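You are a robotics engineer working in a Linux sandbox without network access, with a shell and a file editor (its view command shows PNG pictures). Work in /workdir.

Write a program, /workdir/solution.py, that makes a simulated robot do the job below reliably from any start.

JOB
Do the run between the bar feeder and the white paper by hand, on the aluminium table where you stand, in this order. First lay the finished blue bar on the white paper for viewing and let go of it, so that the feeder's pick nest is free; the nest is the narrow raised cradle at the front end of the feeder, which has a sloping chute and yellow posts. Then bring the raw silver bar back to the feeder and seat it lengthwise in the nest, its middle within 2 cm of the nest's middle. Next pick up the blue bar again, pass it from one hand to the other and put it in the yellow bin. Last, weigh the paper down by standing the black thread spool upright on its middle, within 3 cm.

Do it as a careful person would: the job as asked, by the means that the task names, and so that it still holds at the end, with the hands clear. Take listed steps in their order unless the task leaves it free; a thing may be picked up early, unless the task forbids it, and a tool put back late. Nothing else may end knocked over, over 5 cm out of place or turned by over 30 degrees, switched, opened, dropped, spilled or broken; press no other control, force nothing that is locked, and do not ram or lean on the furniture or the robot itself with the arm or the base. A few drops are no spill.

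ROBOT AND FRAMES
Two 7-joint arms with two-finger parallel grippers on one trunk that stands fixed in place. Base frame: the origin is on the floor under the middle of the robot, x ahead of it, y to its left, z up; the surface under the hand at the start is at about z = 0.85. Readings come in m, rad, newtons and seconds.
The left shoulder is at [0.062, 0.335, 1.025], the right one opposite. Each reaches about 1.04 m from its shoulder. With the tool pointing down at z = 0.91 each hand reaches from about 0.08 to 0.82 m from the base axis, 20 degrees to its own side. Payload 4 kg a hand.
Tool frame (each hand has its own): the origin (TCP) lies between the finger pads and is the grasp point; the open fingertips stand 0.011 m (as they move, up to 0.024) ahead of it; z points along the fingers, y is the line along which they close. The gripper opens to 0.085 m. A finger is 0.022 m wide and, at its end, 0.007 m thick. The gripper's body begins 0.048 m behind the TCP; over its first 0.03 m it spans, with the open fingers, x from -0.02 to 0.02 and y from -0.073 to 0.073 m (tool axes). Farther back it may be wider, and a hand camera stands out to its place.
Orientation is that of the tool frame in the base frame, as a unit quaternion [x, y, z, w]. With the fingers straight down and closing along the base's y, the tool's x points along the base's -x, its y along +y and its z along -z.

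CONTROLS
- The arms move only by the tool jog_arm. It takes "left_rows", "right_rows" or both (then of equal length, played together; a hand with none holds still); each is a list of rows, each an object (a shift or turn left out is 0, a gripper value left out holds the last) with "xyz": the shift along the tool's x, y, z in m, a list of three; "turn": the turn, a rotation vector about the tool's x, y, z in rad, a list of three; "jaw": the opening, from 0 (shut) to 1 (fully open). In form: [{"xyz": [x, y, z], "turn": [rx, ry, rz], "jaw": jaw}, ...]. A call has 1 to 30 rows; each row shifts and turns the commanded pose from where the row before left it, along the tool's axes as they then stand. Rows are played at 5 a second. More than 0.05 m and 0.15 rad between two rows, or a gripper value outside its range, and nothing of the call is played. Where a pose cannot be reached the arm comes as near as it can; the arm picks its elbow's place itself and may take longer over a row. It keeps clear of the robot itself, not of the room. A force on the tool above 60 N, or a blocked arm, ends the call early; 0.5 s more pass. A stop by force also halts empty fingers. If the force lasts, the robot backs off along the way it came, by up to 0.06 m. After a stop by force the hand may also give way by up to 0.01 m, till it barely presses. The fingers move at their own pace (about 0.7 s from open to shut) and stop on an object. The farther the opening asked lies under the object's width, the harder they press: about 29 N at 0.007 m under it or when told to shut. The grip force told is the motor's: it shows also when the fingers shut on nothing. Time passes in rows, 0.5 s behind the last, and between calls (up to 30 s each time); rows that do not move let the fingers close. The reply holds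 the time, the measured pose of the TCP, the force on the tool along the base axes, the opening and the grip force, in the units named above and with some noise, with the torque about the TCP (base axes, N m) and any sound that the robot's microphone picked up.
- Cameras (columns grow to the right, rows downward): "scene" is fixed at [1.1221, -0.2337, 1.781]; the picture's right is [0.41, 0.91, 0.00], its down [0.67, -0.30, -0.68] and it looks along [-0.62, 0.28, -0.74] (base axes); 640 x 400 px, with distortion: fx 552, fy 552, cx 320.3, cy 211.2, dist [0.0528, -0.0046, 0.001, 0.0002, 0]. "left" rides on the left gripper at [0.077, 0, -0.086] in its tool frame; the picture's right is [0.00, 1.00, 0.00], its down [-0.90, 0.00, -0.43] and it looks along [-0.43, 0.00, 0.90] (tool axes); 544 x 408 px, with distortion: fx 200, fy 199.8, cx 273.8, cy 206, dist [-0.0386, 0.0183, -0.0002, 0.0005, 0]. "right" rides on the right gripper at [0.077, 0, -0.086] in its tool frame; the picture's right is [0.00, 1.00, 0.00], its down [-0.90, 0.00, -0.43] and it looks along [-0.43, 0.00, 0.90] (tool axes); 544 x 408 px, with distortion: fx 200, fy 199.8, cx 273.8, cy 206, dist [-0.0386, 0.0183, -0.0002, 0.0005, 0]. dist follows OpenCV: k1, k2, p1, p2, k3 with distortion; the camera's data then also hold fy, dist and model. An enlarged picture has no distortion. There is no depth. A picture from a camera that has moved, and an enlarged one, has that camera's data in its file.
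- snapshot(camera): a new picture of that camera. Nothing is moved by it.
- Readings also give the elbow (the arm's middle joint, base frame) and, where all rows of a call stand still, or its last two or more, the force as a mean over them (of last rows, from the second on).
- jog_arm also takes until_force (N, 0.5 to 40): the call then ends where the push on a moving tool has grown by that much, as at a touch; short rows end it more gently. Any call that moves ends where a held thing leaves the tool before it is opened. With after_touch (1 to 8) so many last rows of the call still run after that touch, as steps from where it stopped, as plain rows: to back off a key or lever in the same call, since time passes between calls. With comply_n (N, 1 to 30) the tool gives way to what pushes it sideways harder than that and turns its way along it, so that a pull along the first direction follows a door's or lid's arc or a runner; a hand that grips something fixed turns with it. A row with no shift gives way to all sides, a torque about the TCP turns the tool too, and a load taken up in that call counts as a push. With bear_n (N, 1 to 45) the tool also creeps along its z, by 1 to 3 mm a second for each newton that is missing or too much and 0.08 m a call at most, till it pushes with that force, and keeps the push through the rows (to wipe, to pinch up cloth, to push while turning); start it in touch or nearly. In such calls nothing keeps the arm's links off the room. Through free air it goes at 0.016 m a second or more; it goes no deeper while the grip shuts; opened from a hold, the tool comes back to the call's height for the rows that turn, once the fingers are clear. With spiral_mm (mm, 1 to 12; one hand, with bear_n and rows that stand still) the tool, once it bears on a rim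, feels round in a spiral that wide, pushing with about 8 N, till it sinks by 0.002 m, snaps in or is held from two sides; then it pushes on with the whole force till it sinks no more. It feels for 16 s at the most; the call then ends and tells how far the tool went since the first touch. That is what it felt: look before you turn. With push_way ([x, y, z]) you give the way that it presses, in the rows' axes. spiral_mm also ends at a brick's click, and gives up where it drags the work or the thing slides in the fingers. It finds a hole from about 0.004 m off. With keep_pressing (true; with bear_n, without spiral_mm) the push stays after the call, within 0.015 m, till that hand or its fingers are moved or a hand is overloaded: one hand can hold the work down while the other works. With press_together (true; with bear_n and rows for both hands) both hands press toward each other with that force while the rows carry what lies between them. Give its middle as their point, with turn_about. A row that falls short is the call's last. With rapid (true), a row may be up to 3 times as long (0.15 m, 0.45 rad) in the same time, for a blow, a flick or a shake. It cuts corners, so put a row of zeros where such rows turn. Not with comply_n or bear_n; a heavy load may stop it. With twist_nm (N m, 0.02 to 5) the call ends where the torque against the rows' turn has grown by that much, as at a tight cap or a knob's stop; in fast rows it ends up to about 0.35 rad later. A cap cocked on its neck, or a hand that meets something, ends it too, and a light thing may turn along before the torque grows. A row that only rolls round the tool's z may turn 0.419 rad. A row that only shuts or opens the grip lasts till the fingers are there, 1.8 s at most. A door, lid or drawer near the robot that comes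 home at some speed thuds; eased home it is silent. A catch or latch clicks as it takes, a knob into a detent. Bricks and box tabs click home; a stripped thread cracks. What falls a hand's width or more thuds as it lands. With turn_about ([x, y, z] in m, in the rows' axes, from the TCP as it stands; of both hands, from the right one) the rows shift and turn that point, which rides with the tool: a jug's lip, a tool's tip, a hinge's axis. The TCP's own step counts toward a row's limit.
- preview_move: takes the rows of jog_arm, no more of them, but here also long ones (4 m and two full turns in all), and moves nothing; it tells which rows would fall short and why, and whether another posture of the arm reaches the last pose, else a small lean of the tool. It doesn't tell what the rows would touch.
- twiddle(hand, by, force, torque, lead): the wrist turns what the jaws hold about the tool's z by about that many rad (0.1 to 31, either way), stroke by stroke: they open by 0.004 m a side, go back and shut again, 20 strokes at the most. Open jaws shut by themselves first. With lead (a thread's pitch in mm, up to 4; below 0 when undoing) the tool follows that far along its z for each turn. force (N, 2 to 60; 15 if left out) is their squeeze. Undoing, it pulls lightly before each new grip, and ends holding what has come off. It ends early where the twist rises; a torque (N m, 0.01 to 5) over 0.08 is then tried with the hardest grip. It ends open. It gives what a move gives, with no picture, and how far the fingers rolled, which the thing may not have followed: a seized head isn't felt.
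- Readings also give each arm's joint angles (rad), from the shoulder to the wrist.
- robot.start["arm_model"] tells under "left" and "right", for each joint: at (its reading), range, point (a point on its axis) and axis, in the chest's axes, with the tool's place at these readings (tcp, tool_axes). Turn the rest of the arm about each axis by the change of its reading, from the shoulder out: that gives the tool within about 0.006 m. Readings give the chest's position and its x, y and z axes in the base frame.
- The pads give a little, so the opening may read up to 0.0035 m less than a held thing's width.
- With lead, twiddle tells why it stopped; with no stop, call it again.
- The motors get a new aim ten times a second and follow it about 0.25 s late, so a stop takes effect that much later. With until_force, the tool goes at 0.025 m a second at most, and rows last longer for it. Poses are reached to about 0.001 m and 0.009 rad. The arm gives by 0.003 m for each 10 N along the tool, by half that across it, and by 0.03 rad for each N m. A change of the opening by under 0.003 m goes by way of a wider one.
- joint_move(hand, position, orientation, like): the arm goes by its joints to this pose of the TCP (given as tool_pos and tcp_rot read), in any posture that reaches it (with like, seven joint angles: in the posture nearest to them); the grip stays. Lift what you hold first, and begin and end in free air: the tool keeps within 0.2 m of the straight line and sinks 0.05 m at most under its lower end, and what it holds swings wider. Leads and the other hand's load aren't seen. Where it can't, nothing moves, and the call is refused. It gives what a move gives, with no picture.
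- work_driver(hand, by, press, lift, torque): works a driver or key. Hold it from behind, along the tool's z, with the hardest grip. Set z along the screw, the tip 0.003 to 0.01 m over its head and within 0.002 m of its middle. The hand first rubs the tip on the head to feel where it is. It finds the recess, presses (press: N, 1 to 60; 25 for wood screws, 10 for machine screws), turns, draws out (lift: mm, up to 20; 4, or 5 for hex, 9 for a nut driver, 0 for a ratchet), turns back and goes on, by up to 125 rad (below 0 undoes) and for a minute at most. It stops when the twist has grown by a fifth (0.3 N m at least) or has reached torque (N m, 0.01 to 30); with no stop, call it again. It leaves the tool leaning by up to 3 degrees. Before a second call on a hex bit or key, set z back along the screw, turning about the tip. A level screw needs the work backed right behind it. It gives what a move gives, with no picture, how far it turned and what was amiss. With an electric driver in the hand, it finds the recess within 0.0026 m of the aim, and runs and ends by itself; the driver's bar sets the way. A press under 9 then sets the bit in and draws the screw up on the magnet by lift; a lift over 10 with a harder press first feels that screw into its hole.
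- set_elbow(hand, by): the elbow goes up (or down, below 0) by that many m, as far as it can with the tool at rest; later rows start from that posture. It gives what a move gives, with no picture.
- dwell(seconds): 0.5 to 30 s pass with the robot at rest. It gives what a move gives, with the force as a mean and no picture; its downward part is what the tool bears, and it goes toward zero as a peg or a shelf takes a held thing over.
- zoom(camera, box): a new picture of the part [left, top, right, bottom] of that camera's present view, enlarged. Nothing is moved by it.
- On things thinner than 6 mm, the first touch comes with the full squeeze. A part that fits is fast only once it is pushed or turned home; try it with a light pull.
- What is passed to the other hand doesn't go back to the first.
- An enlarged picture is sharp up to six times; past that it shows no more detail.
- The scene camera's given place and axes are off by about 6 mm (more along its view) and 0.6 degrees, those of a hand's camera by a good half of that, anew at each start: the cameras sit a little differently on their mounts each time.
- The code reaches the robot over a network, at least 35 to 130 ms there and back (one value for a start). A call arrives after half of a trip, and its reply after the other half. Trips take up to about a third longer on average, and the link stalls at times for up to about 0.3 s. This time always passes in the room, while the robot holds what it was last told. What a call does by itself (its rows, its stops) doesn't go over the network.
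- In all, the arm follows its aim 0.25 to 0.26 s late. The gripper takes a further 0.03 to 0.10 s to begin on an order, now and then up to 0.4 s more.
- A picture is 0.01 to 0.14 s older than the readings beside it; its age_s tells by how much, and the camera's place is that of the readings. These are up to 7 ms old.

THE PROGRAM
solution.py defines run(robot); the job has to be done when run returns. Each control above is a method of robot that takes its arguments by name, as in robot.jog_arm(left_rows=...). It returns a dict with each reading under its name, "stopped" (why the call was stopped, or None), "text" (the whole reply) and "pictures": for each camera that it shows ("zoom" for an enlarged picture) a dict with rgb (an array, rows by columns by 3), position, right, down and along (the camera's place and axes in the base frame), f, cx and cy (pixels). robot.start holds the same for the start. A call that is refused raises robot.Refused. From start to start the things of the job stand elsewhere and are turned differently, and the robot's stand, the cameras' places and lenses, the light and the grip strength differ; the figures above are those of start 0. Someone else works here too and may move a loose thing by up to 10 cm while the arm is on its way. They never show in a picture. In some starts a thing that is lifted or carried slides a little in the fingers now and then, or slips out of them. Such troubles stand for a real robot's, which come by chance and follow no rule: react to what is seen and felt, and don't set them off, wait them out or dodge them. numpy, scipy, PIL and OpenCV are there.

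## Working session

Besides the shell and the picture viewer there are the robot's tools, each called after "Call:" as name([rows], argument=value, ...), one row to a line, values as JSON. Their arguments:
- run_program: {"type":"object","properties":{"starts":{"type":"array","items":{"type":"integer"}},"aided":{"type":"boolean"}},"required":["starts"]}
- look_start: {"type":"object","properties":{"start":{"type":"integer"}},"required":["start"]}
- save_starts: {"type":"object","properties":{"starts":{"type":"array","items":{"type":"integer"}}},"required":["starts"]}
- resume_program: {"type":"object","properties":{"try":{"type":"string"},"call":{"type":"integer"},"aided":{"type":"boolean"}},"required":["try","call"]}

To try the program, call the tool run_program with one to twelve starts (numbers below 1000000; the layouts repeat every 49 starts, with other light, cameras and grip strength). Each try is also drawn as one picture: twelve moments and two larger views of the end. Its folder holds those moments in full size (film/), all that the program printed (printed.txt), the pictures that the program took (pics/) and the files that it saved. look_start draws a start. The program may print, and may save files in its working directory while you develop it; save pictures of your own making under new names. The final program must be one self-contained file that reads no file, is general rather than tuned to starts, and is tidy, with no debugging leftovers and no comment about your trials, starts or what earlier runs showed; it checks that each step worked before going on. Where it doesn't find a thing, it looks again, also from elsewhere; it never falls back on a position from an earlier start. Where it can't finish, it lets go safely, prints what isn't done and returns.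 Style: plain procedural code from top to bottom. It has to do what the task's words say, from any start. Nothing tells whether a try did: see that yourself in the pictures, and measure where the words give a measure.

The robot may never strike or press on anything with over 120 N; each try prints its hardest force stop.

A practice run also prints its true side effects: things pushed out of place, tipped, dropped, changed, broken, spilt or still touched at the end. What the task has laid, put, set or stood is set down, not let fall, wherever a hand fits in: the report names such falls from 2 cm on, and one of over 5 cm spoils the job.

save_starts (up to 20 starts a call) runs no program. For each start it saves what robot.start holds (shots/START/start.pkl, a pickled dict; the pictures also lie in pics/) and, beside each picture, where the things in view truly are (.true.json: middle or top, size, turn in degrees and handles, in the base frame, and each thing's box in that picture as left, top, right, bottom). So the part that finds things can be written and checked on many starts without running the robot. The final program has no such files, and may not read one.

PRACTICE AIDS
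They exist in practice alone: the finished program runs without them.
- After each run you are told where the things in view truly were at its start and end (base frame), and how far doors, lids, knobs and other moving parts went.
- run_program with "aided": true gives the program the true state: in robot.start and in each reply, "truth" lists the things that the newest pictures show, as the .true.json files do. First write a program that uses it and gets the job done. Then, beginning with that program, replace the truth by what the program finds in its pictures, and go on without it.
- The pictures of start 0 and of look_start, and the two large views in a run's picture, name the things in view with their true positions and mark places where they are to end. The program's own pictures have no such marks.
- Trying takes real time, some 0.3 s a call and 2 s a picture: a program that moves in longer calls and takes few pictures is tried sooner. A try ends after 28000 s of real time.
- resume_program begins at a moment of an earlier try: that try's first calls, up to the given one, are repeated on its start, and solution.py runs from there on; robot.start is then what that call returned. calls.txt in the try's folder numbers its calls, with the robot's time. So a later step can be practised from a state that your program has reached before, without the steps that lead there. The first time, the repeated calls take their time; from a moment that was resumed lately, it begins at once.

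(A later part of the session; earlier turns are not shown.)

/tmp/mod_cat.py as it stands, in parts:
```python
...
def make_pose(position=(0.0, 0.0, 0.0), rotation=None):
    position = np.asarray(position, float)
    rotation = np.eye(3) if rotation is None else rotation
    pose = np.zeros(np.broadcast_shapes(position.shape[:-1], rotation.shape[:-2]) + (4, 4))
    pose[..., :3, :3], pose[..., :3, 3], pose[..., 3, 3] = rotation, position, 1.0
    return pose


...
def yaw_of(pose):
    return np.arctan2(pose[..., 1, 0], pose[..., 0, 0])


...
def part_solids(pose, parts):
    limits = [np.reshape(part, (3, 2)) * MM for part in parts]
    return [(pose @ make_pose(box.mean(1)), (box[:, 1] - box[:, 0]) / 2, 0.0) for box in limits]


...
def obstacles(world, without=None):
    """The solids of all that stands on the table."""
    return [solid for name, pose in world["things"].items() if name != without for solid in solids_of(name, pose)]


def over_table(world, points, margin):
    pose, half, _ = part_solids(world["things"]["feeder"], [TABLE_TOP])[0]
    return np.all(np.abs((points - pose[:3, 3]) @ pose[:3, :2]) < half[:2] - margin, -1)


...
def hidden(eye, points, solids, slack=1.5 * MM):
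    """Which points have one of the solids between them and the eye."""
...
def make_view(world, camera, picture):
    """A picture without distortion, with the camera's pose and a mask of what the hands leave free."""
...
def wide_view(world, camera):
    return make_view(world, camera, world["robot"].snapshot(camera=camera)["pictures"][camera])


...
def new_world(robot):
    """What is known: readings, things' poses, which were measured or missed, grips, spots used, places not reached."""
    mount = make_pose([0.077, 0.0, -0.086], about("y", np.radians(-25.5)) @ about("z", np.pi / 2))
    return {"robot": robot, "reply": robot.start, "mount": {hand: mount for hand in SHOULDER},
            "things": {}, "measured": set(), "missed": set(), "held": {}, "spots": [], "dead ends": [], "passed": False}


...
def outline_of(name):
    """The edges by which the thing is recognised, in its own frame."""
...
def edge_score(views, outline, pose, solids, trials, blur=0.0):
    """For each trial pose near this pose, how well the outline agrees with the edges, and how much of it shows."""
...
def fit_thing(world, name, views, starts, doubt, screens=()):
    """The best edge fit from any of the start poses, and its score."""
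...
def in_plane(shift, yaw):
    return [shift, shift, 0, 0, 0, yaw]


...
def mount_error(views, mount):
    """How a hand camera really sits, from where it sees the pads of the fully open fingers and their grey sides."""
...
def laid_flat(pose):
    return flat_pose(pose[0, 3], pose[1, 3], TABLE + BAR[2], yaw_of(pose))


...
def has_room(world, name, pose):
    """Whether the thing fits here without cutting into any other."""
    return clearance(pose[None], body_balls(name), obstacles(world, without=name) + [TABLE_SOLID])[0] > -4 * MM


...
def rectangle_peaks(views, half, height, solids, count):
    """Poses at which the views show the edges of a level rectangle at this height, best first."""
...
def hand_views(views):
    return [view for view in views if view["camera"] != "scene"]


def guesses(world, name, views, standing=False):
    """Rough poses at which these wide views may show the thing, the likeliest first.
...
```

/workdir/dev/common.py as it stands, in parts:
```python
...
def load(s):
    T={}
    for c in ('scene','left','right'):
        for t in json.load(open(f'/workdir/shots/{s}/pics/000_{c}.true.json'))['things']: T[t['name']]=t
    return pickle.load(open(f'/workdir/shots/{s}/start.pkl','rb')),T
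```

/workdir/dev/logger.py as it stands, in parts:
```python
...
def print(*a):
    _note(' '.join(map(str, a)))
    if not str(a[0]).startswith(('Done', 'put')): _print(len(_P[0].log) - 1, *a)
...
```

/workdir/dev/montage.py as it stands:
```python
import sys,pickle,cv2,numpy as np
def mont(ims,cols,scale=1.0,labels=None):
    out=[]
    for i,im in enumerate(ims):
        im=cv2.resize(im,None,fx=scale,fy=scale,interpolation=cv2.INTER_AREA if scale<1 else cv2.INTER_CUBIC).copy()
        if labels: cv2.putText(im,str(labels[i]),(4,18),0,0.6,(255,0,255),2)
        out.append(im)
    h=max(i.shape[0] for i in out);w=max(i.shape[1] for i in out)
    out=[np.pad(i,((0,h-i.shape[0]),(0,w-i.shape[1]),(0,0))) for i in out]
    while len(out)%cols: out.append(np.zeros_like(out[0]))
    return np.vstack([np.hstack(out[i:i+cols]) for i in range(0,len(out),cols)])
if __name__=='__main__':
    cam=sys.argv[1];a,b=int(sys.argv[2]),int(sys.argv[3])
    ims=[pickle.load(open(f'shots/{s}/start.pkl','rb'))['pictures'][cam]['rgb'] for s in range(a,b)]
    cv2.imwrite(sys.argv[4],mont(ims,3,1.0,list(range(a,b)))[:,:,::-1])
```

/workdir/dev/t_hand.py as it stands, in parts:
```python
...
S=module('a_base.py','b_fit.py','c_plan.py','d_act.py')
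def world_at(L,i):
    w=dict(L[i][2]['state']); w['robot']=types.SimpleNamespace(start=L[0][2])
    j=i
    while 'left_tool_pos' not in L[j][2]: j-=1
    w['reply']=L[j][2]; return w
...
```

View /workdir/dev/v.png

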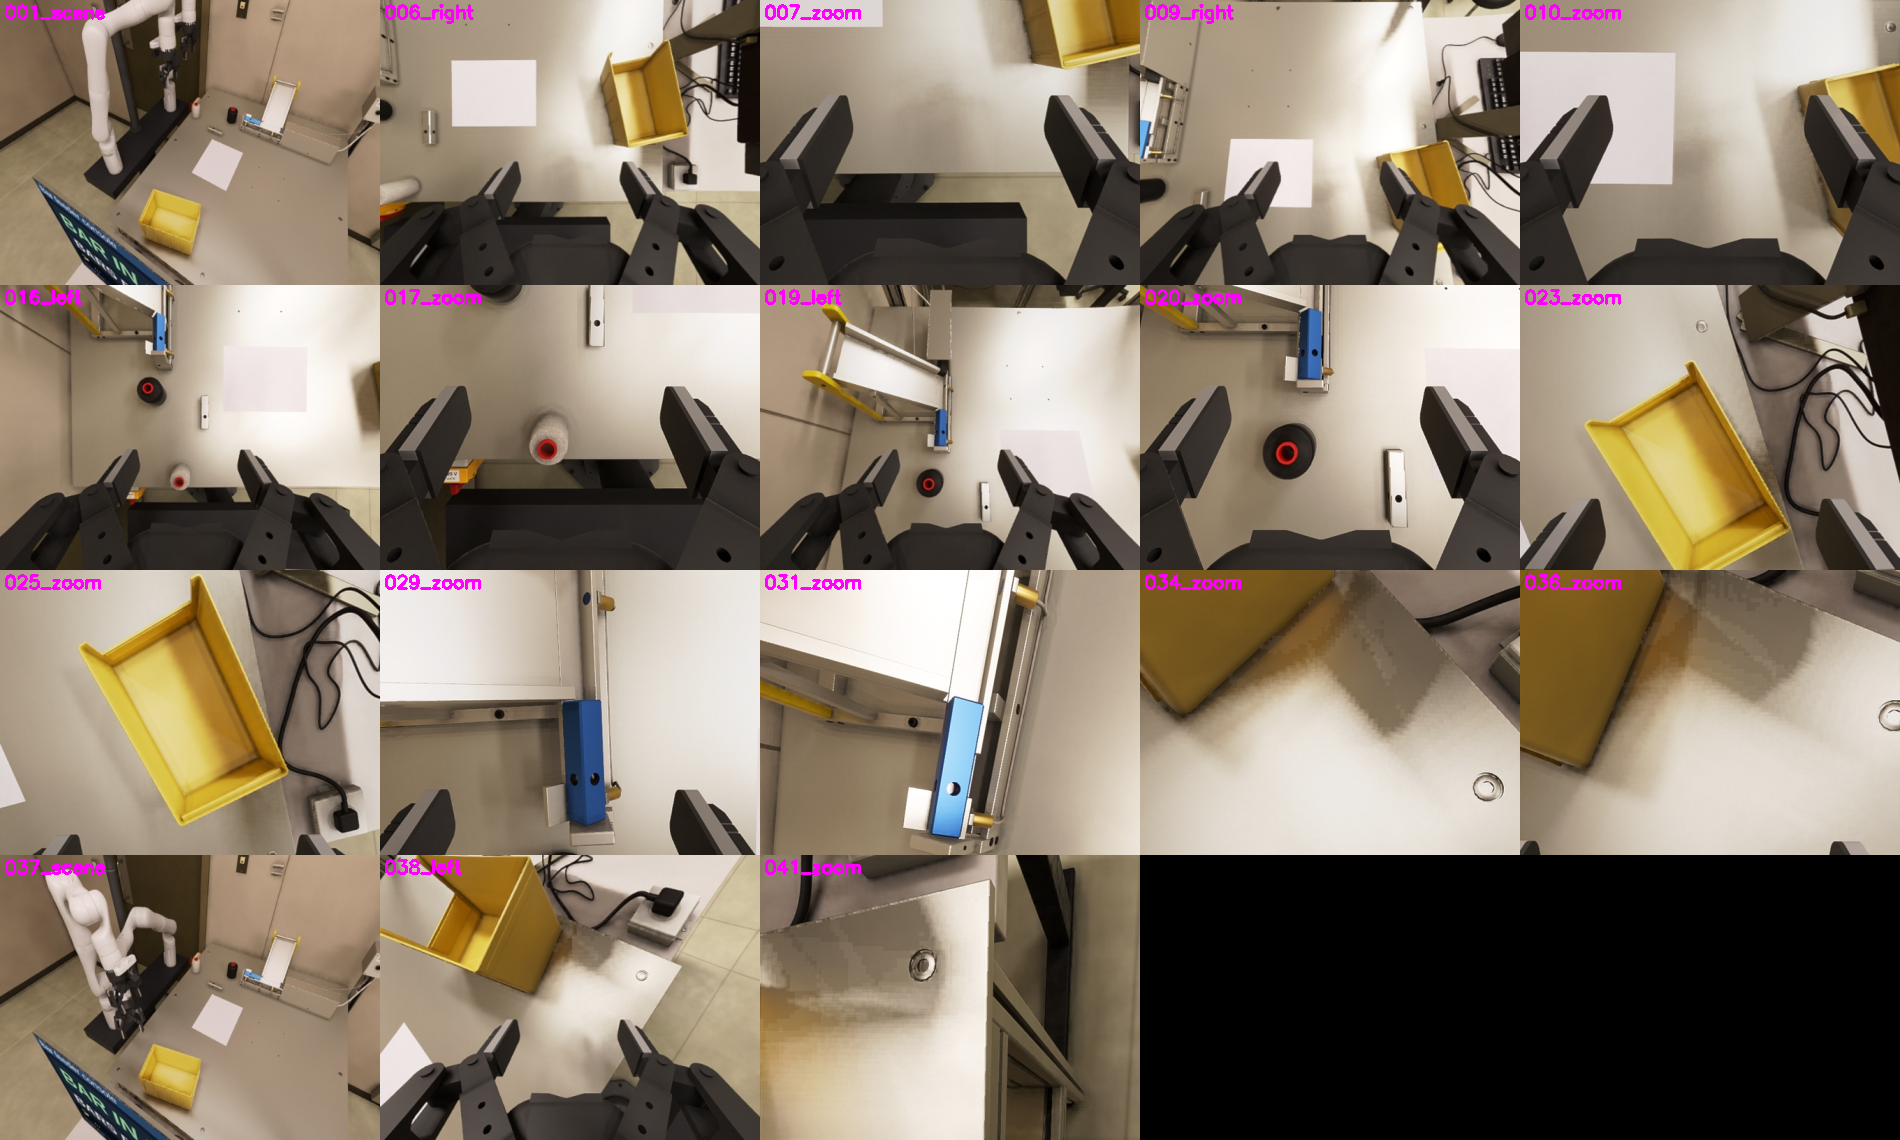

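```bash
cd /workdir && sed -n 1,148p src/b_fit.py; sed -n 258,272p src/b_fit.py; sed -n 360,510p src/b_fit.py
```

```text
# ---------------------------------------------------------------- fitting shapes to pictures

def colour_mask(view, colour):
    """Where the picture has this colour, as 0 or 1."""
    if colour not in view["maps"]:
        smooth = cv2.GaussianBlur(view["rgb"], (0, 0), 0.7)
        hue, strength, light = cv2.split(cv2.cvtColor(smooth, cv2.COLOR_RGB2HSV))
        mask = {"blue": (hue > 94) & (hue < 120) & (strength > 95) & (light > 25),
                "yellow": (hue > 16) & (hue < 34) & (strength > 140) & (light > 50),
                "red": ((hue < 9) | (hue > 171)) & (strength > 105) & (light > 45),
                "glare": (light > 252) & (strength < 8),
                "black": (light < 0.45 * np.percentile(light, 80)) & ((strength < 110) | (light < 25))}[colour]
        view["maps"][colour] = (mask & (view["free"] > 0)).astype(np.float32)
    return view["maps"][colour]


def edge_field(rgb, free):
    """Edge direction as (cos, sin) of the doubled angle, near 1 long on any clear edge whatever its contrast."""
    smooth = cv2.GaussianBlur(rgb.astype(np.float32), (0, 0), 0.9)
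    across, down = cv2.Sobel(smooth, -1, 1, 0, scale=0.125), cv2.Sobel(smooth, -1, 0, 1, scale=0.125)
    field = np.dstack([(across ** 2 - down ** 2).mean(2), 2 * (across * down).mean(2)])
    power = np.linalg.norm(field, axis=2)
    noise = 12 * np.median(power[free > 0]) + 0.5 if free.any() else 1.0
    level = 0.5 * (cv2.dilate(power, np.ones((5, 5), np.uint8)) + power) + noise
    return (field * (free / level)[..., None]).astype(np.float32)


def edge_map(view, blur):
    """The view's edge field, spread over about 2 ** blur pixels."""
    if ("edges", blur) not in view["maps"]:
        view["maps"]["edges", blur] = (cv2.GaussianBlur(edge_map(view, 0), (0, 0), 2 ** (blur - 1)) if blur
                                       else edge_field(view["rgb"], view["free"]))
    return view["maps"]["edges", blur]


def read_map(view, image, points):
    """The image's values where the points, an array of (poses, samples, 3), fall in the view; 0 outside."""
    pixels = np.clip(project(view, points), -9, 9999).astype(np.float32)
    return np.concatenate([cv2.remap(image, pixels[first:first + 30000], None, cv2.INTER_LINEAR)
                           for first in range(0, len(pixels), 30000)])


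def share_of(views, colour, points):
    """What share of the points show this colour, of those that the hands leave in sight."""
    seen = sum(read_map(view, view["free"], points[None]).sum() for view in views)
    return sum(read_map(view, colour_mask(view, colour), points[None]).sum() for view in views) / max(seen, 1)


def box_edges(half, centre=np.eye(4)):
    points = apply(centre, corners(half))
    return [(points[i], points[j]) for i, j in itertools.combinations(range(8), 2) if i ^ j in (1, 2, 4)]


def edge_samples(segments, spacing):
    """Points along the segments, and the direction of the edge at each."""
    points, directions = [], []
    for first, last in segments:
        count = int(np.clip(round(np.linalg.norm(last - first) / spacing), 1, 24))
        points += [first + (last - first) * (index + 0.5) / count for index in range(count)]
        directions += [unit(last - first)] * count
    return np.array(points), np.array(directions)


def loop_edges(points):
    return list(zip(points, np.roll(points, 1, 0)))


def rectangle(half_x, half_y, height):
    return np.array([(x * half_x, y * half_y, height) for x, y in ((-1, -1), (1, -1), (1, 1), (-1, 1))])


BAR_SIDES = [np.roll(rectangle(*(np.roll(BAR, -axis)[:2] - CHAMFER), side * BAR[axis - 1]), axis, 1)
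             for axis in range(3) for side in (-1, 1)]
BAR_CORNERS = np.vstack(BAR_SIDES)
THREAD = np.vstack([ring(radius, z, 32) for radius, z in ((32.5, -42), (35.3, -37), (34.5, 29), (30, 34))]) * MM


def outline_of(name):
    """The edges by which the thing is recognised, in its own frame."""
    if name == "feeder":
        level = [FEEDER_LEVEL[part] for part in ("end stop", "near rail", "near post", "cover")]
        solids = part_solids(np.eye(4), level) + part_solids(seat_of(np.eye(4)), FEEDER_SLOPED.values())
        return edge_samples([edge for pose, half, _ in solids for edge in box_edges(half, pose)], 7 * MM)
    if name == "paper":
        return edge_samples(loop_edges(rectangle(*PAPER)), 10 * MM)
    if name == "bin":
        rim, floor = loop_edges(rectangle(116.5, 74, 125) * MM), loop_edges(rectangle(110.5, 68.5, 4) * MM)
        front = np.array([(114, -60, 76), (114, 60, 76)]) * MM
        return edge_samples([rim[0], rim[1], rim[3], front] + floor, 8 * MM)
    return edge_samples([edge for side in BAR_SIDES for edge in loop_edges(side)], 3 * MM)


def edge_score(views, outline, pose, solids, trials, blur=0.0):
    """For each trial pose near this pose, how well the outline agrees with the edges, and how much of it shows."""
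    points, directions = outline
    total, count = np.zeros(len(trials)), 0
    for view in views:
        eye, placed = view["pose"][:3, 3], apply(pose, points)
        seen = (read_map(view, view["free"], placed[None])[0] > 0) & ~hidden(eye, placed, solids)
        if seen.sum() < 8:
            continue
        way = unit(project(view, apply(pose, points + directions * MM)[seen]) - project(view, placed[seen]))
        normal = np.column_stack([way[:, 1] ** 2 - way[:, 0] ** 2, -2 * way[:, 0] * way[:, 1]])
        spread = blur * view["f"] / np.linalg.norm(placed[seen].mean(0) - eye)
        field = edge_map(view, int(np.clip(round(np.log2(max(2 * spread, 1))), 0, 5)))
        total += np.sum(read_map(view, field, apply(trials, points[seen])) * normal, (1, 2))
        count += seen.sum()
    return total / (count + 30)


def fit_edges(views, outline, pose, solids_at, doubt, rounds=14):
    """The pose near this one that best meets the edges, and its score.

    The doubt is how far to search, along and about the pose's own axes; a zero holds that freedom.
    """
    random = np.random.default_rng(0)
    doubt = np.array(doubt, float)
    spread = np.diag(doubt ** 2)
    for _ in range(rounds):
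        steps = random.multivariate_normal(np.zeros(6), spread, 240) * (doubt > 0)
        steps[0] = 0
        trials = pose @ make_pose(steps[:, :3], turn(steps[:, 3:]))
        blur = 0.3 * np.sqrt(np.trace(spread[:3, :3]) / np.count_nonzero(doubt[:3]))
        best = steps[np.argsort(-edge_score(views, outline, pose, solids_at(pose), trials, blur))[:16]]
        pose = pose @ make_pose(best[:, :3].mean(0), turn(best[:, 3:].mean(0)))
        spread = 0.3 * spread + 0.8 * np.cov(best.T)
    return pose, edge_score(views, outline, pose, solids_at(pose), pose[None])[0]


def fit_thing(world, name, views, starts, doubt, screens=()):
    """The best edge fit from any of the start poses, and its score."""
    others, outline = obstacles(world, without=name) + list(screens), outline_of(name)

    def solids_at(pose):
        return others + ([(pose, BAR - 0.7 * MM, 0.0)] if name in BARS else solids_of(name, pose) * (name != "bin"))

    return max((fit_edges(views, outline, start, solids_at, doubt) for start in starts), key=lambda fit: fit[1])


def in_plane(shift, yaw):
    return [shift, shift, 0, 0, 0, yaw]


def unmasked(view):
    return dict(view, free=np.ones_like(view["free"]), maps={})

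    return flat if lies_flat(pose) or flat_score > score else upright_bar(pose)


def has_room(world, name, pose):
    """Whether the thing fits here without cutting into any other."""
    return clearance(pose[None], body_balls(name), obstacles(world, without=name) + [TABLE_SOLID])[0] > -4 * MM


def measure_raw_bar(world, views, guess):
    starts = guess @ flat_pose(*grid(np.array([-8, 0, 8]) * MM, np.array([-5, 0, 5]) * MM), 0.0, 0.0)
    pose, score = fit_thing(world, "raw bar", views, starts, in_plane(2 * MM, 0.04))
    return pose if score > 0.37 and has_room(world, "raw bar", pose) else None


def creased_paper(view, guess):


def measure(world, name, views, guess):
    """The thing's pose as these close views show it near the guess; None if they don't show it there."""
    if name == "feeder":
        pose, score = fit_thing(world, name, views, [guess], in_plane(2.5 * MM, 0.01))
        return pose if score > 0.23 else None
    return {"blue bar": measure_blue_bar, "raw bar": measure_raw_bar, "black spool": measure_spool,
            "bin": measure_bin, "paper": measure_paper}[name](world, views, guess)


def measure_in_hand(world, hand, view):
    """A held bar can only slide between the pads and swivel on them. It is taken to stay unless the view says not."""
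    name, known, tool = world["held"][hand][0], held_pose(world, hand), tool_pose(world, hand)
    views, palm, pinch = [unmasked(view)], part_solids(tool, [PALM]), tool @ make_pose(PINCH)
    swivel, sag = grid(np.radians([-24, -12, 0, 12, 24]), np.array([0, 6]) * MM)
    swivelled = pinch @ make_pose(np.outer(sag, UP), about("y", swivel)) @ np.linalg.inv(pinch) @ known
    slides = (np.linalg.inv(known) @ pinch)[0, 3] + np.arange(-56, 57, 7) * MM
    starts = [*swivelled, *(known @ make_pose(np.outer(slides, [1, 0, 0])))]
    stayed = fit_thing(world, name, views, [known], [MM, 0.6 * MM, 0.5 * MM, 0.005, 0.008, 0.01], palm)
    slid = fit_thing(world, name, views, starts, [2 * MM, 0.6 * MM, 1.5 * MM, 0.005, 0.04, 0.01], palm)
    pose, score = slid if slid[1] > stayed[1] + 0.025 else stayed
    return pose if score > 0.25 else known


# ---------------------------------------------------------------- finding things on the table

def peaks_of(scores, points, apart, count):
    """The indices of the best-scoring points that lie apart from each other."""
    scores, found = scores.astype(float), []
    while len(found) < count and scores.max() > 0:
        found.append(int(np.argmax(scores)))
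        scores[np.linalg.norm(points - points[found[-1]], axis=1) < apart] = 0
    return found


def colour_peaks(views, colour, size, heights, count):
    """Points over the table at which several views show a blob of this colour and about this size."""
    points = np.column_stack(grid(np.arange(0.2, 1.1, 0.006), np.arange(-0.8, 0.8, 0.006), TABLE + np.array(heights)))
    votes = np.zeros(len(points))
    for view in views:
        pixels = size * view["f"] / np.linalg.norm(view["pose"][:3, 3] - [0.6, 0.0, TABLE])
        near, far = (cv2.GaussianBlur(colour_mask(view, colour), (0, 0), pixels * k) for k in (0.5, 1.5))
        votes += np.sqrt(np.clip(2 * read_map(view, near - 0.7 * far, points[:, None])[:, 0], 0, 1.5))
    return [(points[index], votes[index]) for index in peaks_of(votes, points, 2 * size, count)]


def rectangle_peaks(views, half, height, solids, count):
    """Poses at which the views show the edges of a level rectangle at this height, best first."""
    cell = max(0.002, half[0] / 27)
    x, y = np.meshgrid(np.arange(0.15, 1.1, cell), np.arange(-0.6, 0.75, cell))
    points = np.dstack([x, y, np.full_like(x, height)])
    field, weight = 0.0, 0.6
    for view in views:
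        coloured = cv2.dilate(colour_mask(view, "yellow") + colour_mask(view, "blue"), np.ones((5, 5)))
        free = read_map(view, view["free"] * (coloured == 0), points)
        coarse = points[::4, ::4]
        blocked = hidden(view["pose"][:3, 3], coarse.reshape(-1, 3), solids, slack=-0.01).reshape(coarse.shape[:2])
        free[cv2.resize(blocked.astype(np.float32), x.shape[::-1]) > 0] = 0
        sharp = min(1.0, view["f"] * cell / (view["pose"][2, 3] - height))
        field = field + sharp * edge_field(read_map(view, view["rgb"], points), free)
        weight = weight + sharp * free
    field = cv2.GaussianBlur((field / weight[..., None]).astype(np.float32), (0, 0), 1.2)
    reach = int(np.linalg.norm(half[:2]) / cell) + 2
    ends = rectangle(half[0], half[1], 0.0)
    best, best_yaw = np.zeros(x.shape), np.zeros(x.shape)
    for yaw in np.arange(0, np.pi, 2.5 / reach):
        sides = []
        for index in range(4):
            first, last = ends[[index, (index + 1) % 4]] @ about("z", yaw).T / cell + reach
            line = np.zeros((2 * reach + 1,) * 2, np.uint8)
            cv2.line(line, np.rint(first[:2] * 16).astype(int).tolist(), np.rint(last[:2] * 16).astype(int).tolist(),
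                     255, 1, cv2.LINE_AA, 4)
            facing = (field @ np.float32([-np.cos(2 * yaw), -np.sin(2 * yaw)])) * (-1) ** index
            sides.append(cv2.filter2D(facing, -1, (line / line.sum()).astype(np.float32)))
        score = np.mean(np.sqrt(np.maximum(sides, 0)), 0) ** 2
        best_yaw[score > best] = yaw
        best = np.maximum(best, score)
    points = points.reshape(-1, 3)
    return [(flat_pose(*points[index], best_yaw.flat[index]), best.flat[index])
            for index in peaks_of(best.ravel(), points, half[0], count)]


def feeder_guesses(world, views):
    """The yellow posts give the feeder's rough place for each way it may be turned; its edges tell which is right."""
    posts = np.array([(42, 206, z) for z in range(-50, 180, 45)] + [(194, y, 178) for y in (195, 206, 217)]) * MM
    thin = []
    for view in views:
        yellow = colour_mask(view, "yellow")
        wide = cv2.dilate(cv2.morphologyEx(yellow, cv2.MORPH_OPEN, np.ones((25, 25))), np.ones((15, 15)))
        thin.append(cv2.GaussianBlur(cv2.dilate(yellow * (1 - wide), np.ones((3, 3))), (0, 0), 2))
    for yaw in sorted(np.radians(np.arange(-40, 41, 5)), key=abs):
        trials = flat_pose(*grid(np.arange(0.4, 1.1, 0.007), np.arange(-0.3, 0.7, 0.007)), TABLE + NEST_HEIGHT, yaw)
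        votes = sum(read_map(view, mask, apply(trials, posts)).mean(1) for view, mask in zip(views, thin))
        for index in peaks_of(votes, trials[:, :3, 3], 0.02, 5):
            pose, score = fit_thing(world, "feeder", hand_views(views), [trials[index]], in_plane(8 * MM, 0.02))
            if score > 0.24:
                yield pose


def raw_bar_guesses(world, views):
    """The feeder is full of bright edges, so places in the open count for more."""
    hull, fits = part_solids(world["things"]["feeder"], [FEEDER_HULL]), []
    for pose, _ in rectangle_peaks(views, BAR, TABLE + 2 * BAR[2], obstacles(world, without="raw bar"), 16):
        pose = laid_flat(pose)
        if over_table(world, pose[:3, 3], 0.0) and has_room(world, "raw bar", pose):
            pose, score = fit_thing(world, "raw bar", views, [pose], in_plane(2 * MM, 0.04))
            behind = np.mean([hidden(view["pose"][:3, 3], pose[None, :3, 3], hull) for view in views])
            fits.append((score * (1 - 0.4 * behind), pose))
    return [pose for _, pose in sorted(fits, key=lambda fit: -fit[0])]


def hand_views(views):
    return [view for view in views if view["camera"] != "scene"]


def guesses(world, name, views, standing=False):
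    """Rough poses at which these wide views may show the thing, the likeliest first.

    Any dark blob may be the black spool on its side, unless only a standing one is asked for.
    """
    if name == "feeder":
        return list(itertools.islice(feeder_guesses(world, views), 1))
    if name == "blue bar":
        found = [make_pose(point) for point, _ in colour_peaks(views, "blue", 0.025, [0.015, 0.04, 0.065, 0.09], 4)]
    elif name == "bin":
        found = [make_pose(point - 0.06 * UP) for point, _ in colour_peaks(views, "yellow", 0.12, [0.06], 2)]
    elif name in SPOOL_RADIUS:
        peaks = colour_peaks(views, "red", 0.028, [0.088], 5)
        found = [standing_spool(hand_views(views), name, make_pose(point - 0.043 * UP))
                 for point, votes in peaks if votes > min(0.3 * len(views), 1.5)]
        if name == "black spool" and not standing:
            found += [make_pose(point) for point, _ in colour_peaks(views, "black", 0.06, [SPOOL_HEIGHT / 2], 4)]
    elif name == "paper":
        found = [pose for pose, _ in rectangle_peaks(hand_views(views), PAPER, TABLE, obstacles(world), 6)
                 if paper_fits(world, pose)]
    else:
        found = raw_bar_guesses(world, hand_views(views))
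    return [pose for pose in found if pose is not None and over_table(world, pose[:3, 3], 0.0)][:3]
```

```bash
cd /workdir && ls dev/*.py | tr '\n' ' '; echo; cat dev/t_mount*.py | head -120; cat runs/033_start139/pics/016_left.json; ls runs | sed 's/_start.*//' | uniq -c | tail -15; cat build.sh
```

```text
dev/build_111.py dev/build_resume.py dev/collect1.py dev/common.py dev/data.py dev/dropper.py dev/fake.py dev/grid.py dev/lib0.py dev/logger.py dev/meas.py dev/mk_blue.py dev/mk_pads.py dev/mk_paper.py dev/montage.py dev/pic.py dev/sheet.py dev/show.py dev/slider.py dev/solution_027.py dev/solution_030.py dev/solution_032.py dev/stress.py dev/t_44.py dev/t_44b.py dev/t_75.py dev/t_bent.py dev/t_bent2.py dev/t_bent3.py dev/t_bent4.py dev/t_bent5.py dev/t_bent6.py dev/t_bent7.py dev/t_bent8.py dev/t_bin.py dev/t_bins.py dev/t_cal.py dev/t_dark.py dev/t_elb.py dev/t_elb2.py dev/t_elb3.py dev/t_empty.py dev/t_f15.py dev/t_far.py dev/t_find.py dev/t_hand.py dev/t_ik.py dev/t_inhand.py dev/t_lie.py dev/t_look.py dev/t_lying.py dev/t_lying2.py dev/t_lying3.py dev/t_mount.py dev/t_mount2.py dev/t_mount3.py dev/t_mount4.py dev/t_moves.py dev/t_opt.py dev/t_paper.py dev/t_plan.py dev/t_raw.py dev/t_slips.py dev/t_spool.py dev/t_survey.py dev/t_sv.py dev/t_tilt.py dev/t_v.py dev/tri.py dev/unused.py 
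import sys; sys.path.insert(0,'/workdir/dev')
from t_hand import *
from montage import mont
np.set_printoptions(suppress=True,linewidth=200)
inner, outer, tip, root = 42.5, 50, 11, -26.5
lines = [((11, inner, root), (11, inner, tip - 4)), ((11, outer, root), (11, outer, tip - 4)),((-11, inner, root), (-11, inner, tip - 4)), ((-7, inner, tip), (7, inner, tip)),((11, inner, root), (11, outer, root))]
ims=[]
for run in ['031_start118','031_start120','026_start99']:
    L=read_log('/workdir/runs/'+run); w0=S.new_world(types.SimpleNamespace(start=L[0][2]))
    p=L[0][2]['pictures']['left']; given=np.linalg.inv(S.tool_pose(w0,'left'))@S.make_pose(p['position'],np.column_stack([p['right'],p['down'],p['along']]))
    d=np.linalg.inv(w0['mount']['left'])@given; print(run,'given-nominal',np.round(d[:3,3]*1e3,1),np.round(np.degrees(S.turn_vector(d[:3,:3])),2),p['f'],p['cx'],p['cy'])
    idx=[i for i,(n,kw,r,t) in enumerate(L) if n=='zoom' and kw['camera']=='left'][:2]
    final=L[-1][2]['state']['mount']['left']
    for i in idx:
        w=world_at(L,i); w['mount']={'left':final,'right':final}; v=S.make_view(w,'left',L[i][2]['pictures']['zoom'])
        im=cv2.resize(np.uint8(255*(v['rgb']/255.)**0.6),None,fx=1.6,fy=1.6,interpolation=cv2.INTER_CUBIC)
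        for l in lines:
            for s in (-1,1):
                q=(S.project(v,S.apply(S.tool_pose(w,'left'),np.array(l)*[1e-3,s*1e-3,1e-3]))+0.5)*1.6-0.5
                cv2.line(im,np.rint(q[0]*16).astype(int).tolist(),np.rint(q[1]*16).astype(int).tolist(),(0,255,0),1,cv2.LINE_AA,4)
        ims.append(im[130:520])
save(mont(ims,2,1))
import sys,time; sys.path.insert(0,'/workdir/dev')
from t_hand import *
np.set_printoptions(suppress=True,linewidth=200)
D=pickle.load(open('/tmp/pads2.pkl','rb')); M=S.new_world(types.SimpleNamespace(start={}))['mount']['left']
real=S.fit_edges; F=[]
def rec(*a,**k):
    r=real(*a,**k); F.append((r,a)); return r
S.fit_edges=rec; rows=[]; res={}
for run,hand,vs,old in D[int(sys.argv[1])::2]:
    F.clear(); t=time.time(); new=S.mount_error(vs,M); t=time.time()-t; old=np.linalg.inv(old); res[run,hand]=new,old
    best=max(r[1] for r,_ in F); near=[np.linalg.norm(r[0][:3,3]+new[:3,3])<0.0015 for r,_ in F]
    second=max([r[1] for (r,_),n in zip(F,near) if not n],default=0)
    d=(new-old)[:3,3]*1e3; rows.append((best,second,best-second,sum(near),t,*d))
    if np.linalg.norm(d)>1.5 or sum(near)<4 or best-second<0.08: print(run,hand,'new',np.round(new[:3,3]*1e3,1),round(best,2),'hits',sum(near),'second',round(second,2),'old',np.round(old[:3,3]*1e3,1))
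print(len(rows),np.round(np.percentile(rows,[0,5,50,95,100],axis=0),2)); pickle.dump(res,open(f'/tmp/fix{sys.argv[1]}.pkl','wb'))
import sys,time; sys.path.insert(0,'/workdir/dev')
from t_hand import *
from montage import mont
D=pickle.load(open('/tmp/pads.pkl','rb')); M=S.new_world(types.SimpleNamespace(start={}))['mount']['left']; MM=1e-3
inner, outer, tip, root = 42.5, 50, 11, -26.5
lines = [((11, inner, root), (11, inner, tip - 4)), ((11, outer, root), (11, outer, tip - 4)),((-11, inner, root), (-11, inner, tip - 4)), ((-7, inner, tip), (7, inner, tip)),((11, inner, root), (11, outer, root))]
def outline(lines): return S.edge_samples([S.apply(np.linalg.inv(M), np.array(line) * [MM, side * MM, MM]) for line in lines for side in (-1, 1)],1.5*MM)
out=[];seen=set()
for run,hand,vs in D:
    key=(run.split('start')[1],hand)
    if key in seen: continue
    seen.add(key)
    for v in vs: v['rgb']=cv2.imdecode(v['rgb'],1); v['free']=np.ones(v['rgb'].shape[:2],np.uint8); v['pose']=np.eye(4)
    old,so=S.fit_edges(vs,outline(lines),np.eye(4),lambda at:[],[.003]*3+[0]*3)
    for v in vs: v['maps']={}
    out.append((run,hand,vs,old))
pickle.dump(out,open('/tmp/pads2.pkl','wb')); print(len(out))
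# mean pictures unwrapped on the pad's top plane (x=11) and inner plane (y=42.5)
ims=[]
for side in (-1,1):
  for plane in (0,1):
    a,z=np.meshgrid(np.arange(30,66,0.1) if plane==0 else np.arange(-18,18,0.1),np.arange(18,-42,-0.1))
    P=np.dstack([0*a+11,side*a,z] if plane==0 else [a,0*a+side*42.5,z])*MM
    im=np.median([S.read_map(vs[1],vs[1]['rgb'],S.apply(old@np.linalg.inv(M),P)) for r,h,vs,old in out],0)
    im=np.uint8(255*(im/255)**0.6)
    for k in range(0,360,10):
        val=a[0,k]; cv2.line(im,(k,0),(k,14 if round(val)%5==0 else 6),(255,0,0),1)
        if round(val)%5==0: cv2.putText(im,str(round(val)),(k-8,28),0,0.4,(255,0,0),1)
    for k in range(0,600,10):
        val=z[k,0]; cv2.line(im,(0,k),(14 if round(val)%5==0 else 6,k),(255,0,0),1)
        if round(val)%5==0: cv2.putText(im,str(round(val)),(16,k+4),0,0.4,(255,0,0),1)
    ims.append(im)
save(mont(ims,4,1.2))
import sys,time,json,re; sys.path.insert(0,'/workdir/dev')
from t_hand import *
np.set_printoptions(suppress=True,linewidth=200)
D=[d for d in pickle.load(open('/tmp/pads2.pkl','rb')) if d[1]=='left']; M=S.new_world(types.SimpleNamespace(start={}))['mount']['left']
real=S.fit_edges; F=[]
def rec(*a,**k):
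    r=real(*a,**k); F.append((r,a)); return r
out=[]
for run,hand,vs,old in D[int(sys.argv[1])::2]:
    T={}
    for f in glob.glob(f"/workdir/shots/{int(run.split('start')[1])%49}/pics/*.true.json"):
        for t in json.load(open(f))['things']: T[t['name']]=t
    Ft=true_pose(S,T,'feeder'); Pt=true_pose(S,T,'paper')
    if Ft is None or Pt is None: continue
    S.fit_edges=rec; F.clear(); new=S.mount_error(vs,M); S.fit_edges=real; a=F[0][1]
    fixes=[np.linalg.inv(old),new]
    L=pickle.load(open(f'/workdir/runs/{run}/log.pkl','rb')); ev=open(f'/workdir/runs/{run}/events.txt').read()
    row=[]
    for name,Tr in (('feeder',Ft),('paper',Pt)):
        i=int(re.search(r'(\d+) measure '+name,ev)[1]); idx=[j for j in range(i,0,-1) if L[j][0]=='zoom'][:2]
        V=[]
        for j in idx:
            w=world_at(L,j); w['mount']={'left':M,'right':M}; p=L[j][2]['pictures']['zoom']; V.append(S.make_view(w,'left',dict(p,rgb=cv2.imdecode(p['rgb'],1))))
        r=[]
        for fix in fixes:
            P,sc=S.fit_thing(w,name,[dict(v,pose=v['pose']@fix) for v in V],[Tr],S.in_plane(.0025,.01)); r.append((*((P-Tr)[:2,3]*1e3),np.degrees(S.wrap(2*(S.yaw_of(P)-S.yaw_of(Tr)))/2),sc))
        row.append(r)
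    out.append((run,row))
pickle.dump(out,open(f'/tmp/fe{sys.argv[1]}.pkl','wb'))
{"position": [0.5131, 0.2003, 1.3116], "right": [-0.0018, -1.0, -0.0005], "down": [-1.0, 0.0018, 0.0077], "along": [-0.0077, 0.0005, -1.0], "f": 200.0, "cx": 273.8, "cy": 206.0, "fy": 199.8, "dist": [-0.0386, 0.0183, -0.0002, 0.0005, 0], "model": "radial", "age_s": 0.117}      1 017
      2 018
      3 019
      2 020
     12 021
     12 022
     12 023
     12 025
     12 026
     12 027
      1 029
     12 030
      2 031
     12 032
     12 033
#!/bin/sh
cd /workdir
cat src/a_base.py src/b_fit.py src/c_plan.py src/d_act.py > solution.py
[ "$1" = clean ] || cat dev/logger.py >> solution.py
python3 -m pyflakes solution.py 2>/dev/null; python3 -c "import ast;ast.parse(open('solution.py').read())"; wc -l solution.py
```

```bash
cd /workdir && cat dev/t_hand.py | head -40; cat dev/common.py | head -40; cat > dev/t_raw2.py <<'EOF'
import sys,time,json,glob,pickle,types,os; sys.path.insert(0,'/workdir'); sys.path.insert(0,'/workdir/dev')
import numpy as np, cv2, solution as S
from scipy.spatial.transform import Rotation
np.set_printoptions(suppress=True,linewidth=200)
M=S.new_world(types.SimpleNamespace(start={}))['mount']['left']
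def pic(f):
    p=json.load(open(f[:-4]+'.json')); p['rgb']=cv2.imread(f)[...,::-1].copy(); return p
def tool(p):
    return S.make_pose(p['position'],Rotation.from_matrix(np.column_stack([p['right'],p['down'],p['along']])).as_matrix())@np.linalg.inv(M)
def survey(run):
    fs=sorted(glob.glob(f'/workdir/runs/{run}/pics/*.png'),key=lambda f:int(f.split('/')[-1].split('_')[0]))
    start={'pictures':{f.split('_')[-1][:-4]:pic(f) for f in fs[:3]}}
    def put(hand,p):
        T=tool(p); start[hand+'_tool_pos']=T[:3,3]; start[hand+'_tcp_rot']=Rotation.from_matrix(T[:3,:3]).as_quat(); start[hand+'_opening']=0.085
    for h in S.SHOULDER: put(h,start['pictures'][h])
    w=S.new_world(types.SimpleNamespace(start=start))
    kinds=[f.split('_')[-1][:-4] for f in fs[3:12]]
    if kinds!=['scene','right','zoom','right','zoom','left','zoom','left','zoom']: return None
    views=[S.make_view(w,'scene',pic(fs[3]))]
    for hand,k in (('right',4),('left',8)):
        seen,pads=[],[]
        for j in (k,k+2):
            p=pic(fs[j]); put(hand,p); seen.append(S.make_view(w,hand,p)); pads.append(S.make_view(w,hand,pic(fs[j+1])))
        fix=S.mount_error(pads,M); views+=[dict(v,pose=v['pose']@fix) for v in seen]
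    for name in ("feeder", "bin", "black spool", "white spool", "blue bar", "paper"):
        found=S.guesses(w,name,views,standing=True)
        if found: w['things'][name]=found[0]
    return w,views
def truth(run):
    T={}
    for f in glob.glob(f"/workdir/shots/{int(run.split('start')[1])%49}/pics/*.true.json"):
        for t in json.load(open(f))['things']: T[t['name']]=t
    return T
if __name__=='__main__':
    run=sys.argv[1]; t=time.time(); w,views=survey(run); print(time.time()-t); print(truth(run)['raw aluminium bar'])
    for k,v in w['things'].items(): print(k,np.round(v[:3,3],3))
    real=S.fit_thing
    def rec(world,name,vs,*a,**k):
        r=real(world,name,vs,*a,**k); sol=S.obstacles(world)+[(r[0],S.BAR-0.7e-3,0.)]
        print(np.round(r[0][:3,3],3),round(np.degrees(S.yaw_of(r[0]))),round(r[1],3),[round(float(S.edge_score([v],S.outline_of(name),r[0],sol,r[0][None])[0]),2) for v in vs]); return r
    S.fit_thing=rec
    print([(np.round(p[:2,3],3).tolist(),round(s,2)) for p,s in S.rectangle_peaks(S.hand_views(views),S.BAR,S.TABLE+.025,S.obstacles(w),16)])
    print([np.round(p[:3,3],3) for p in S.guesses(w,'raw bar',views)])
EOF
OMP_NUM_THREADS=1 python3 dev/t_raw2.py 033_start139; ls shots | wc -l
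```

```text
import sys; sys.path.insert(0,'dev')
from data import *
S=module('a_base.py','b_fit.py','c_plan.py','d_act.py')
def world_at(L,i):
    w=dict(L[i][2]['state']); w['robot']=types.SimpleNamespace(start=L[0][2])
    j=i
    while 'left_tool_pos' not in L[j][2]: j-=1
    w['reply']=L[j][2]; return w
if __name__=='__main__':
    L=read_log(sys.argv[1]); ims=[]
    for i in eval(sys.argv[2]):
        n,kw,r,t=L[i]; w=world_at(L,i); h=kw['camera']
        v=S.make_view(w,h,r['pictures']['zoom']); name=w['held'][h][0]; g=S.held_pose(w,h)
        p=S.measure_in_hand(w,name,v,g)
        im=v['rgb'].copy(); im[v['free']==0]=im[v['free']==0]*0.6+np.array([60,0,0])
        draw_solids(S,im,v,S.solids_of(name,g),(255,255,0)); draw_solids(S,im,v,S.solids_of(name,p))
        ims.append(im)
    n=len(ims); ims+= [ims[0]*0]*(-n%3)
    save(np.vstack([np.hstack(ims[k:k+3]) for k in range(0,len(ims),3)]))
import json,pickle,numpy as np
def load(s):
    T={}
    for c in ('scene','left','right'):
        for t in json.load(open(f'/workdir/shots/{s}/pics/000_{c}.true.json'))['things']: T[t['name']]=t
    return pickle.load(open(f'/workdir/shots/{s}/start.pkl','rb')),T
4.842471361160278
{'name': 'raw aluminium bar', 'centre': [0.555, 0.155, 0.862], 'size': [0.025, 0.105, 0.025], 'yaw': -90.0, 'tilt': 0, 'foot_top_z': [0.85, 0.875], 'box': [268, 210, 278, 248]}
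feeder [0.765 0.288 0.926]
bin [ 0.668 -0.53   0.85 ]
black spool [0.615 0.314 0.895]
white spool [0.363 0.232 0.895]
blue bar [0.776 0.292 0.915]
paper [ 0.67  -0.048  0.85 ]
[([0.556, 0.154], np.float64(0.2)), ([0.65, -0.382], np.float64(0.14)), ([0.456, -0.6], np.float64(0.14)), ([0.548, -0.374], np.float64(0.14)), ([0.628, 0.268], np.float64(0.14)), ([0.418, -0.562], np.float64(0.13)), ([0.258, -0.366], np.float64(0.12)), ([0.656, -0.32], np.float64(0.12)), ([0.732, 0.338], np.float64(0.12)), ([0.836, 0.498], np.float64(0.11)), ([0.904, -0.6], np.float64(0.1)), ([0.258, -0.31], np.float64(0.1)), ([0.774, 0.524], np.float64(0.1)), ([0.438, -0.512], np.float64(0.1)), ([0.602, 0.124], np.float64(0.1)), ([0.26, -0.256], np.float64(0.1))]
[0.554 0.157 0.862] 0 0.345 [0.34, 0.19, 0.28, 0.38]
[ 0.651 -0.385  0.862] 9 0.207 [0.18, 0.16, 0.22, 0.0]
[ 0.455 -0.6    0.862] 3 0.146 [0.15, 0.0, 0.0, 0.0]
[ 0.546 -0.373  0.862] 12 0.279 [0.3, 0.23, 0.23, 0.0]
[0.629 0.27  0.862] 9 0.109 [0.12, 0.07, 0.08, 0.12]
[ 0.416 -0.56   0.862] 65 0.085 [0.08, 0.0, 0.0, 0.0]
[ 0.655 -0.32   0.862] 12 0.106 [0.1, 0.13, 0.08, 0.06]
[0.733 0.332 0.862] 15 0.124 [0.0, 0.03, 0.1, 0.15]
[ 0.906 -0.597  0.862] 2 0.14 [0.18, 0.09, 0.0, 0.0]
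[0.776 0.526 0.862] 86 0.119 [0.0, 0.0, 0.11, 0.11]
[ 0.438 -0.512  0.862] 10 0.345 [0.34, 0.0, 0.0, 0.0]
[0.609 0.125 0.862] 100 0.009 [-0.06, 0.06, -0.0, 0.05]
[array([0.554, 0.157, 0.862]), array([ 0.438, -0.512,  0.862]), array([ 0.546, -0.373,  0.862])]
50
```

```bash
cd /workdir && cat > dev/t_raw3.py <<'EOF'
import sys; sys.path.insert(0,'/workdir/dev')
from t_raw2 import *
runs={}
for r in sorted(os.listdir('/workdir/runs')):
    if '_start' in r and os.path.isdir(f'/workdir/runs/{r}/pics'):
        fs=sorted(glob.glob(f'/workdir/runs/{r}/pics/*.png'),key=lambda f:int(f.split('/')[-1].split('_')[0]))
        if [f.split('_')[-1][:-4] for f in fs[3:12]]==['scene','right','zoom','right','zoom','left','zoom','left','zoom'] and r.split('start')[1].isdigit(): runs[r.split('start')[1]]=r
runs=sorted(runs.values())[::-1]; print(len(runs),flush=True)
out=[]
for run in runs[int(sys.argv[1])::2]:
    try:
        w,views=survey(run); T=truth(run); hv=S.hand_views(views)
        hull=S.part_solids(w['things']['feeder'],[S.FEEDER_HULL]); C=[]
        for pose,rs in S.rectangle_peaks(hv,S.BAR,S.TABLE+.025,S.obstacles(w),16):
            pose=S.laid_flat(pose)
            if S.over_table(w,pose[:3,3],0.) and S.has_room(w,'raw bar',pose):
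                pose,sc=S.fit_thing(w,'raw bar',hv,[pose],S.in_plane(.002,.04))
                C.append((*pose[:2,3],rs,sc,np.mean([S.hidden(v['pose'][:3,3],pose[None,:3,3],hull) for v in hv])))
        out.append((run,T,{k:v for k,v in w['things'].items()},np.array(C)))
        pickle.dump(out,open(f'/tmp/raw{sys.argv[1]}.pkl','wb'))
    except Exception as e: print(run,repr(e),flush=True)
EOF
(OMP_NUM_THREADS=1 timeout 560 python3 dev/t_raw3.py 0 & OMP_NUM_THREADS=1 timeout 560 python3 dev/t_raw3.py 1; wait)
```

```text
34
34
```

```bash
cd /workdir && ls runs/*/log.pkl | sed 's/_start.*//' | uniq -c; ls runs/027_start99/pics runs/026_start99/pics runs/030_start116/pics 2>/dev/null | grep png | head -30; grep -n "def read_log" -A14 dev/data.py; cat > dev/t_raw4.py <<'EOF'
import sys; sys.path.insert(0,'/workdir/dev')
from t_raw2 import truth
from t_hand import *
import os
runs={}
for f in sorted(glob.glob('/workdir/runs/*/log.pkl')):
    r=f.split('/')[-2]
    if '_start' in r and r.split('start')[1].isdigit() and int(r[:3])>=10: runs[r.split('start')[1]]=r
runs=sorted(runs.values())[::-1]; print(len(runs),flush=True); out=[]
for run in runs[int(sys.argv[1])::2]:
    try:
        L=pickle.load(open(f'/workdir/runs/{run}/log.pkl','rb')); mount=L[-1][2]['state']['mount']
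        idx=[i for i,(n,kw,r,t) in enumerate(L) if n=='snapshot'][:5]; views=[]
        for i in idx:
            w=world_at(L,i); w['mount']=mount; c=L[i][1]['camera']; p=L[i][2]['pictures'][c]
            views.append(S.make_view(w,c,dict(p,rgb=cv2.imdecode(p['rgb'],1))))
        w['things']={}; w['missed']=set()
        for name in ("feeder", "bin", "black spool", "white spool", "blue bar"):
            found=S.guesses(w,name,views,standing=True)
            if found: w['things'][name]=found[0]
        T=truth(run); hv=S.hand_views(views)
        hull=S.part_solids(w['things']['feeder'],[S.FEEDER_HULL]); C=[]
        for pose,rs in S.rectangle_peaks(hv,S.BAR,S.TABLE+.025,S.obstacles(w),16):
            pose=S.laid_flat(pose)
            if S.over_table(w,pose[:3,3],0.) and S.has_room(w,'raw bar',pose):
                pose,sc=S.fit_thing(w,'raw bar',hv,[pose],S.in_plane(.002,.04))
                C.append((*pose[:2,3],rs,sc,np.mean([S.hidden(v['pose'][:3,3],pose[None,:3,3],hull) for v in hv])))
        out.append((run,T,{k:v for k,v in w['things'].items()},np.array(C)))
        pickle.dump(out,open(f'/tmp/raw{int(sys.argv[1])+2}.pkl','wb'))
    except Exception as e: print(run,repr(e),flush=True)
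EOF
(OMP_NUM_THREADS=1 timeout 560 python3 dev/t_raw4.py 0 & OMP_NUM_THREADS=1 timeout 560 python3 dev/t_raw4.py 1; wait)
cat > dev/t_raw5.py <<'EOF'
import pickle,numpy as np
np.set_printoptions(suppress=True,linewidth=200,precision=3)
D=[d for k in range(4) for d in pickle.load(open(f'/tmp/raw{k}.pkl','rb'))]
F={'old':lambda C:C[:,3]*(1-.4*C[:,4]),'rect':lambda C:C[:,2]*(1-.4*C[:,4]),'sum':lambda C:(C[:,2]+C[:,3])*(1-.4*C[:,4]),'geo':lambda C:np.sqrt(C[:,2]*np.maximum(C[:,3],0))*(1-.4*C[:,4])}
for n,f in F.items():
    R=[]
    for run,T,th,C in D:
        if 'raw aluminium bar' not in T: continue
        ok=np.linalg.norm(C[:,:2]-T['raw aluminium bar']['centre'][:2],axis=1)<0.015; s=f(C)
        R.append((s[ok].max(initial=0)/s[~ok].max(initial=0.01),s[ok].max(initial=0),s[~ok].max(initial=0),run))
    R.sort(); print(n,len(R),[(round(float(r[0]),2),round(float(r[1]),2),r[3][9:]) for r in R[:8]],'median',round(R[len(R)//2][0],2), 'true',np.percentile([r[1] for r in R],[0,5,50]),'false',np.percentile([r[2] for r in R],[50,95,100]))
EOF
python3 dev/t_raw5.py
```

```text
     12 runs/006
      1 runs/007
     12 runs/008
     11 runs/009
     12 runs/010
     12 runs/011
      8 runs/016
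      1 runs/017
      2 runs/018
      3 runs/019
      2 runs/020
     12 runs/021
     12 runs/022
     12 runs/025
     12 runs/026
      2 runs/031
000_left.png
000_right.png
000_scene.png
001_scene.png
006_right.png
007_zoom.png
009_right.png
010_zoom.png
016_left.png
017_zoom.png
019_left.png
020_zoom.png
023_zoom.png
025_zoom.png
029_zoom.png
031_zoom.png
034_zoom.png
036_zoom.png
039_zoom.png
041_zoom.png
044_zoom.png
046_zoom.png
049_zoom.png
054_zoom.png
061_zoom.png
065_zoom.png
075_zoom.png
078_zoom.png
080_zoom.png
084_zoom.png
8:def read_log(path):
9-    L=pickle.load(open(path+'/log.pkl','rb'))
10-    for n,kw,r,t in L:
11-        for c,p in r['pictures'].items(): p['rgb']=cv2.imdecode(p['rgb'],1)
12-    return L
13-def views(S,path,fix=None):
14-    L=read_log(path); w=S.new_world(types.SimpleNamespace(start=L[0][2])); out=[];T={}
15-    if fix: fix(w)
16-    for n,kw,r,t in L:
17-        if 'left_tool_pos' in r: w['reply']=r
18-        for x in r.get('truth',[]): T[x['name']]=x
19-        for c,p in r['pictures'].items():
20-            cam=kw.get('camera',c); v=S.make_view(w,cam,p); v['tag']=t or 'start'; v['truth']=dict(T); v['reply']=w['reply']; out.append(v)
21-    for v in out:
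22-        for k,x in T.items(): v['truth'].setdefault(k,x)
76
76
old 110 [(0.0, 0.0, '160'), (0.0, 0.0, '62'), (0.0, 0.0, '29'), (0.92, 0.34, '38'), (0.99, 0.36, '127'), (1.0, 0.35, '139'), (1.02, 0.35, '52'), (1.03, 0.32, '87')] median 1.52 true [0.    0.314 0.372] false [0.241 0.344 0.374]
rect 110 [(0.0, 0.0, '62'), (0.0, 0.0, '160'), (0.0, 0.0, '29'), (0.73, 0.11, '149'), (0.77, 0.11, '51'), (0.84, 0.13, '127'), (0.84, 0.19, '147'), (0.96, 0.17, '80')] median 1.36 true [0.    0.137 0.214] false [0.153 0.188 0.233]
sum 110 [(0.0, 0.0, '160'), (0.0, 0.0, '62'), (0.0, 0.0, '29'), (0.95, 0.49, '127'), (1.06, 0.49, '87'), (1.09, 0.6, '52'), (1.14, 0.57, '38'), (1.14, 0.58, '11')] median 1.54 true [0.    0.468 0.585] false [0.373 0.504 0.546]
geo 110 [(0.0, 0.0, '160'), (0.0, 0.0, '62'), (0.0, 0.0, '29'), (0.91, 0.22, '127'), (1.08, 0.23, '87'), (1.08, 0.19, '149'), (1.09, 0.26, '147'), (1.1, 0.2, '51')] median 1.51 true [0.    0.206 0.282] false [0.181 0.238 0.263]
```

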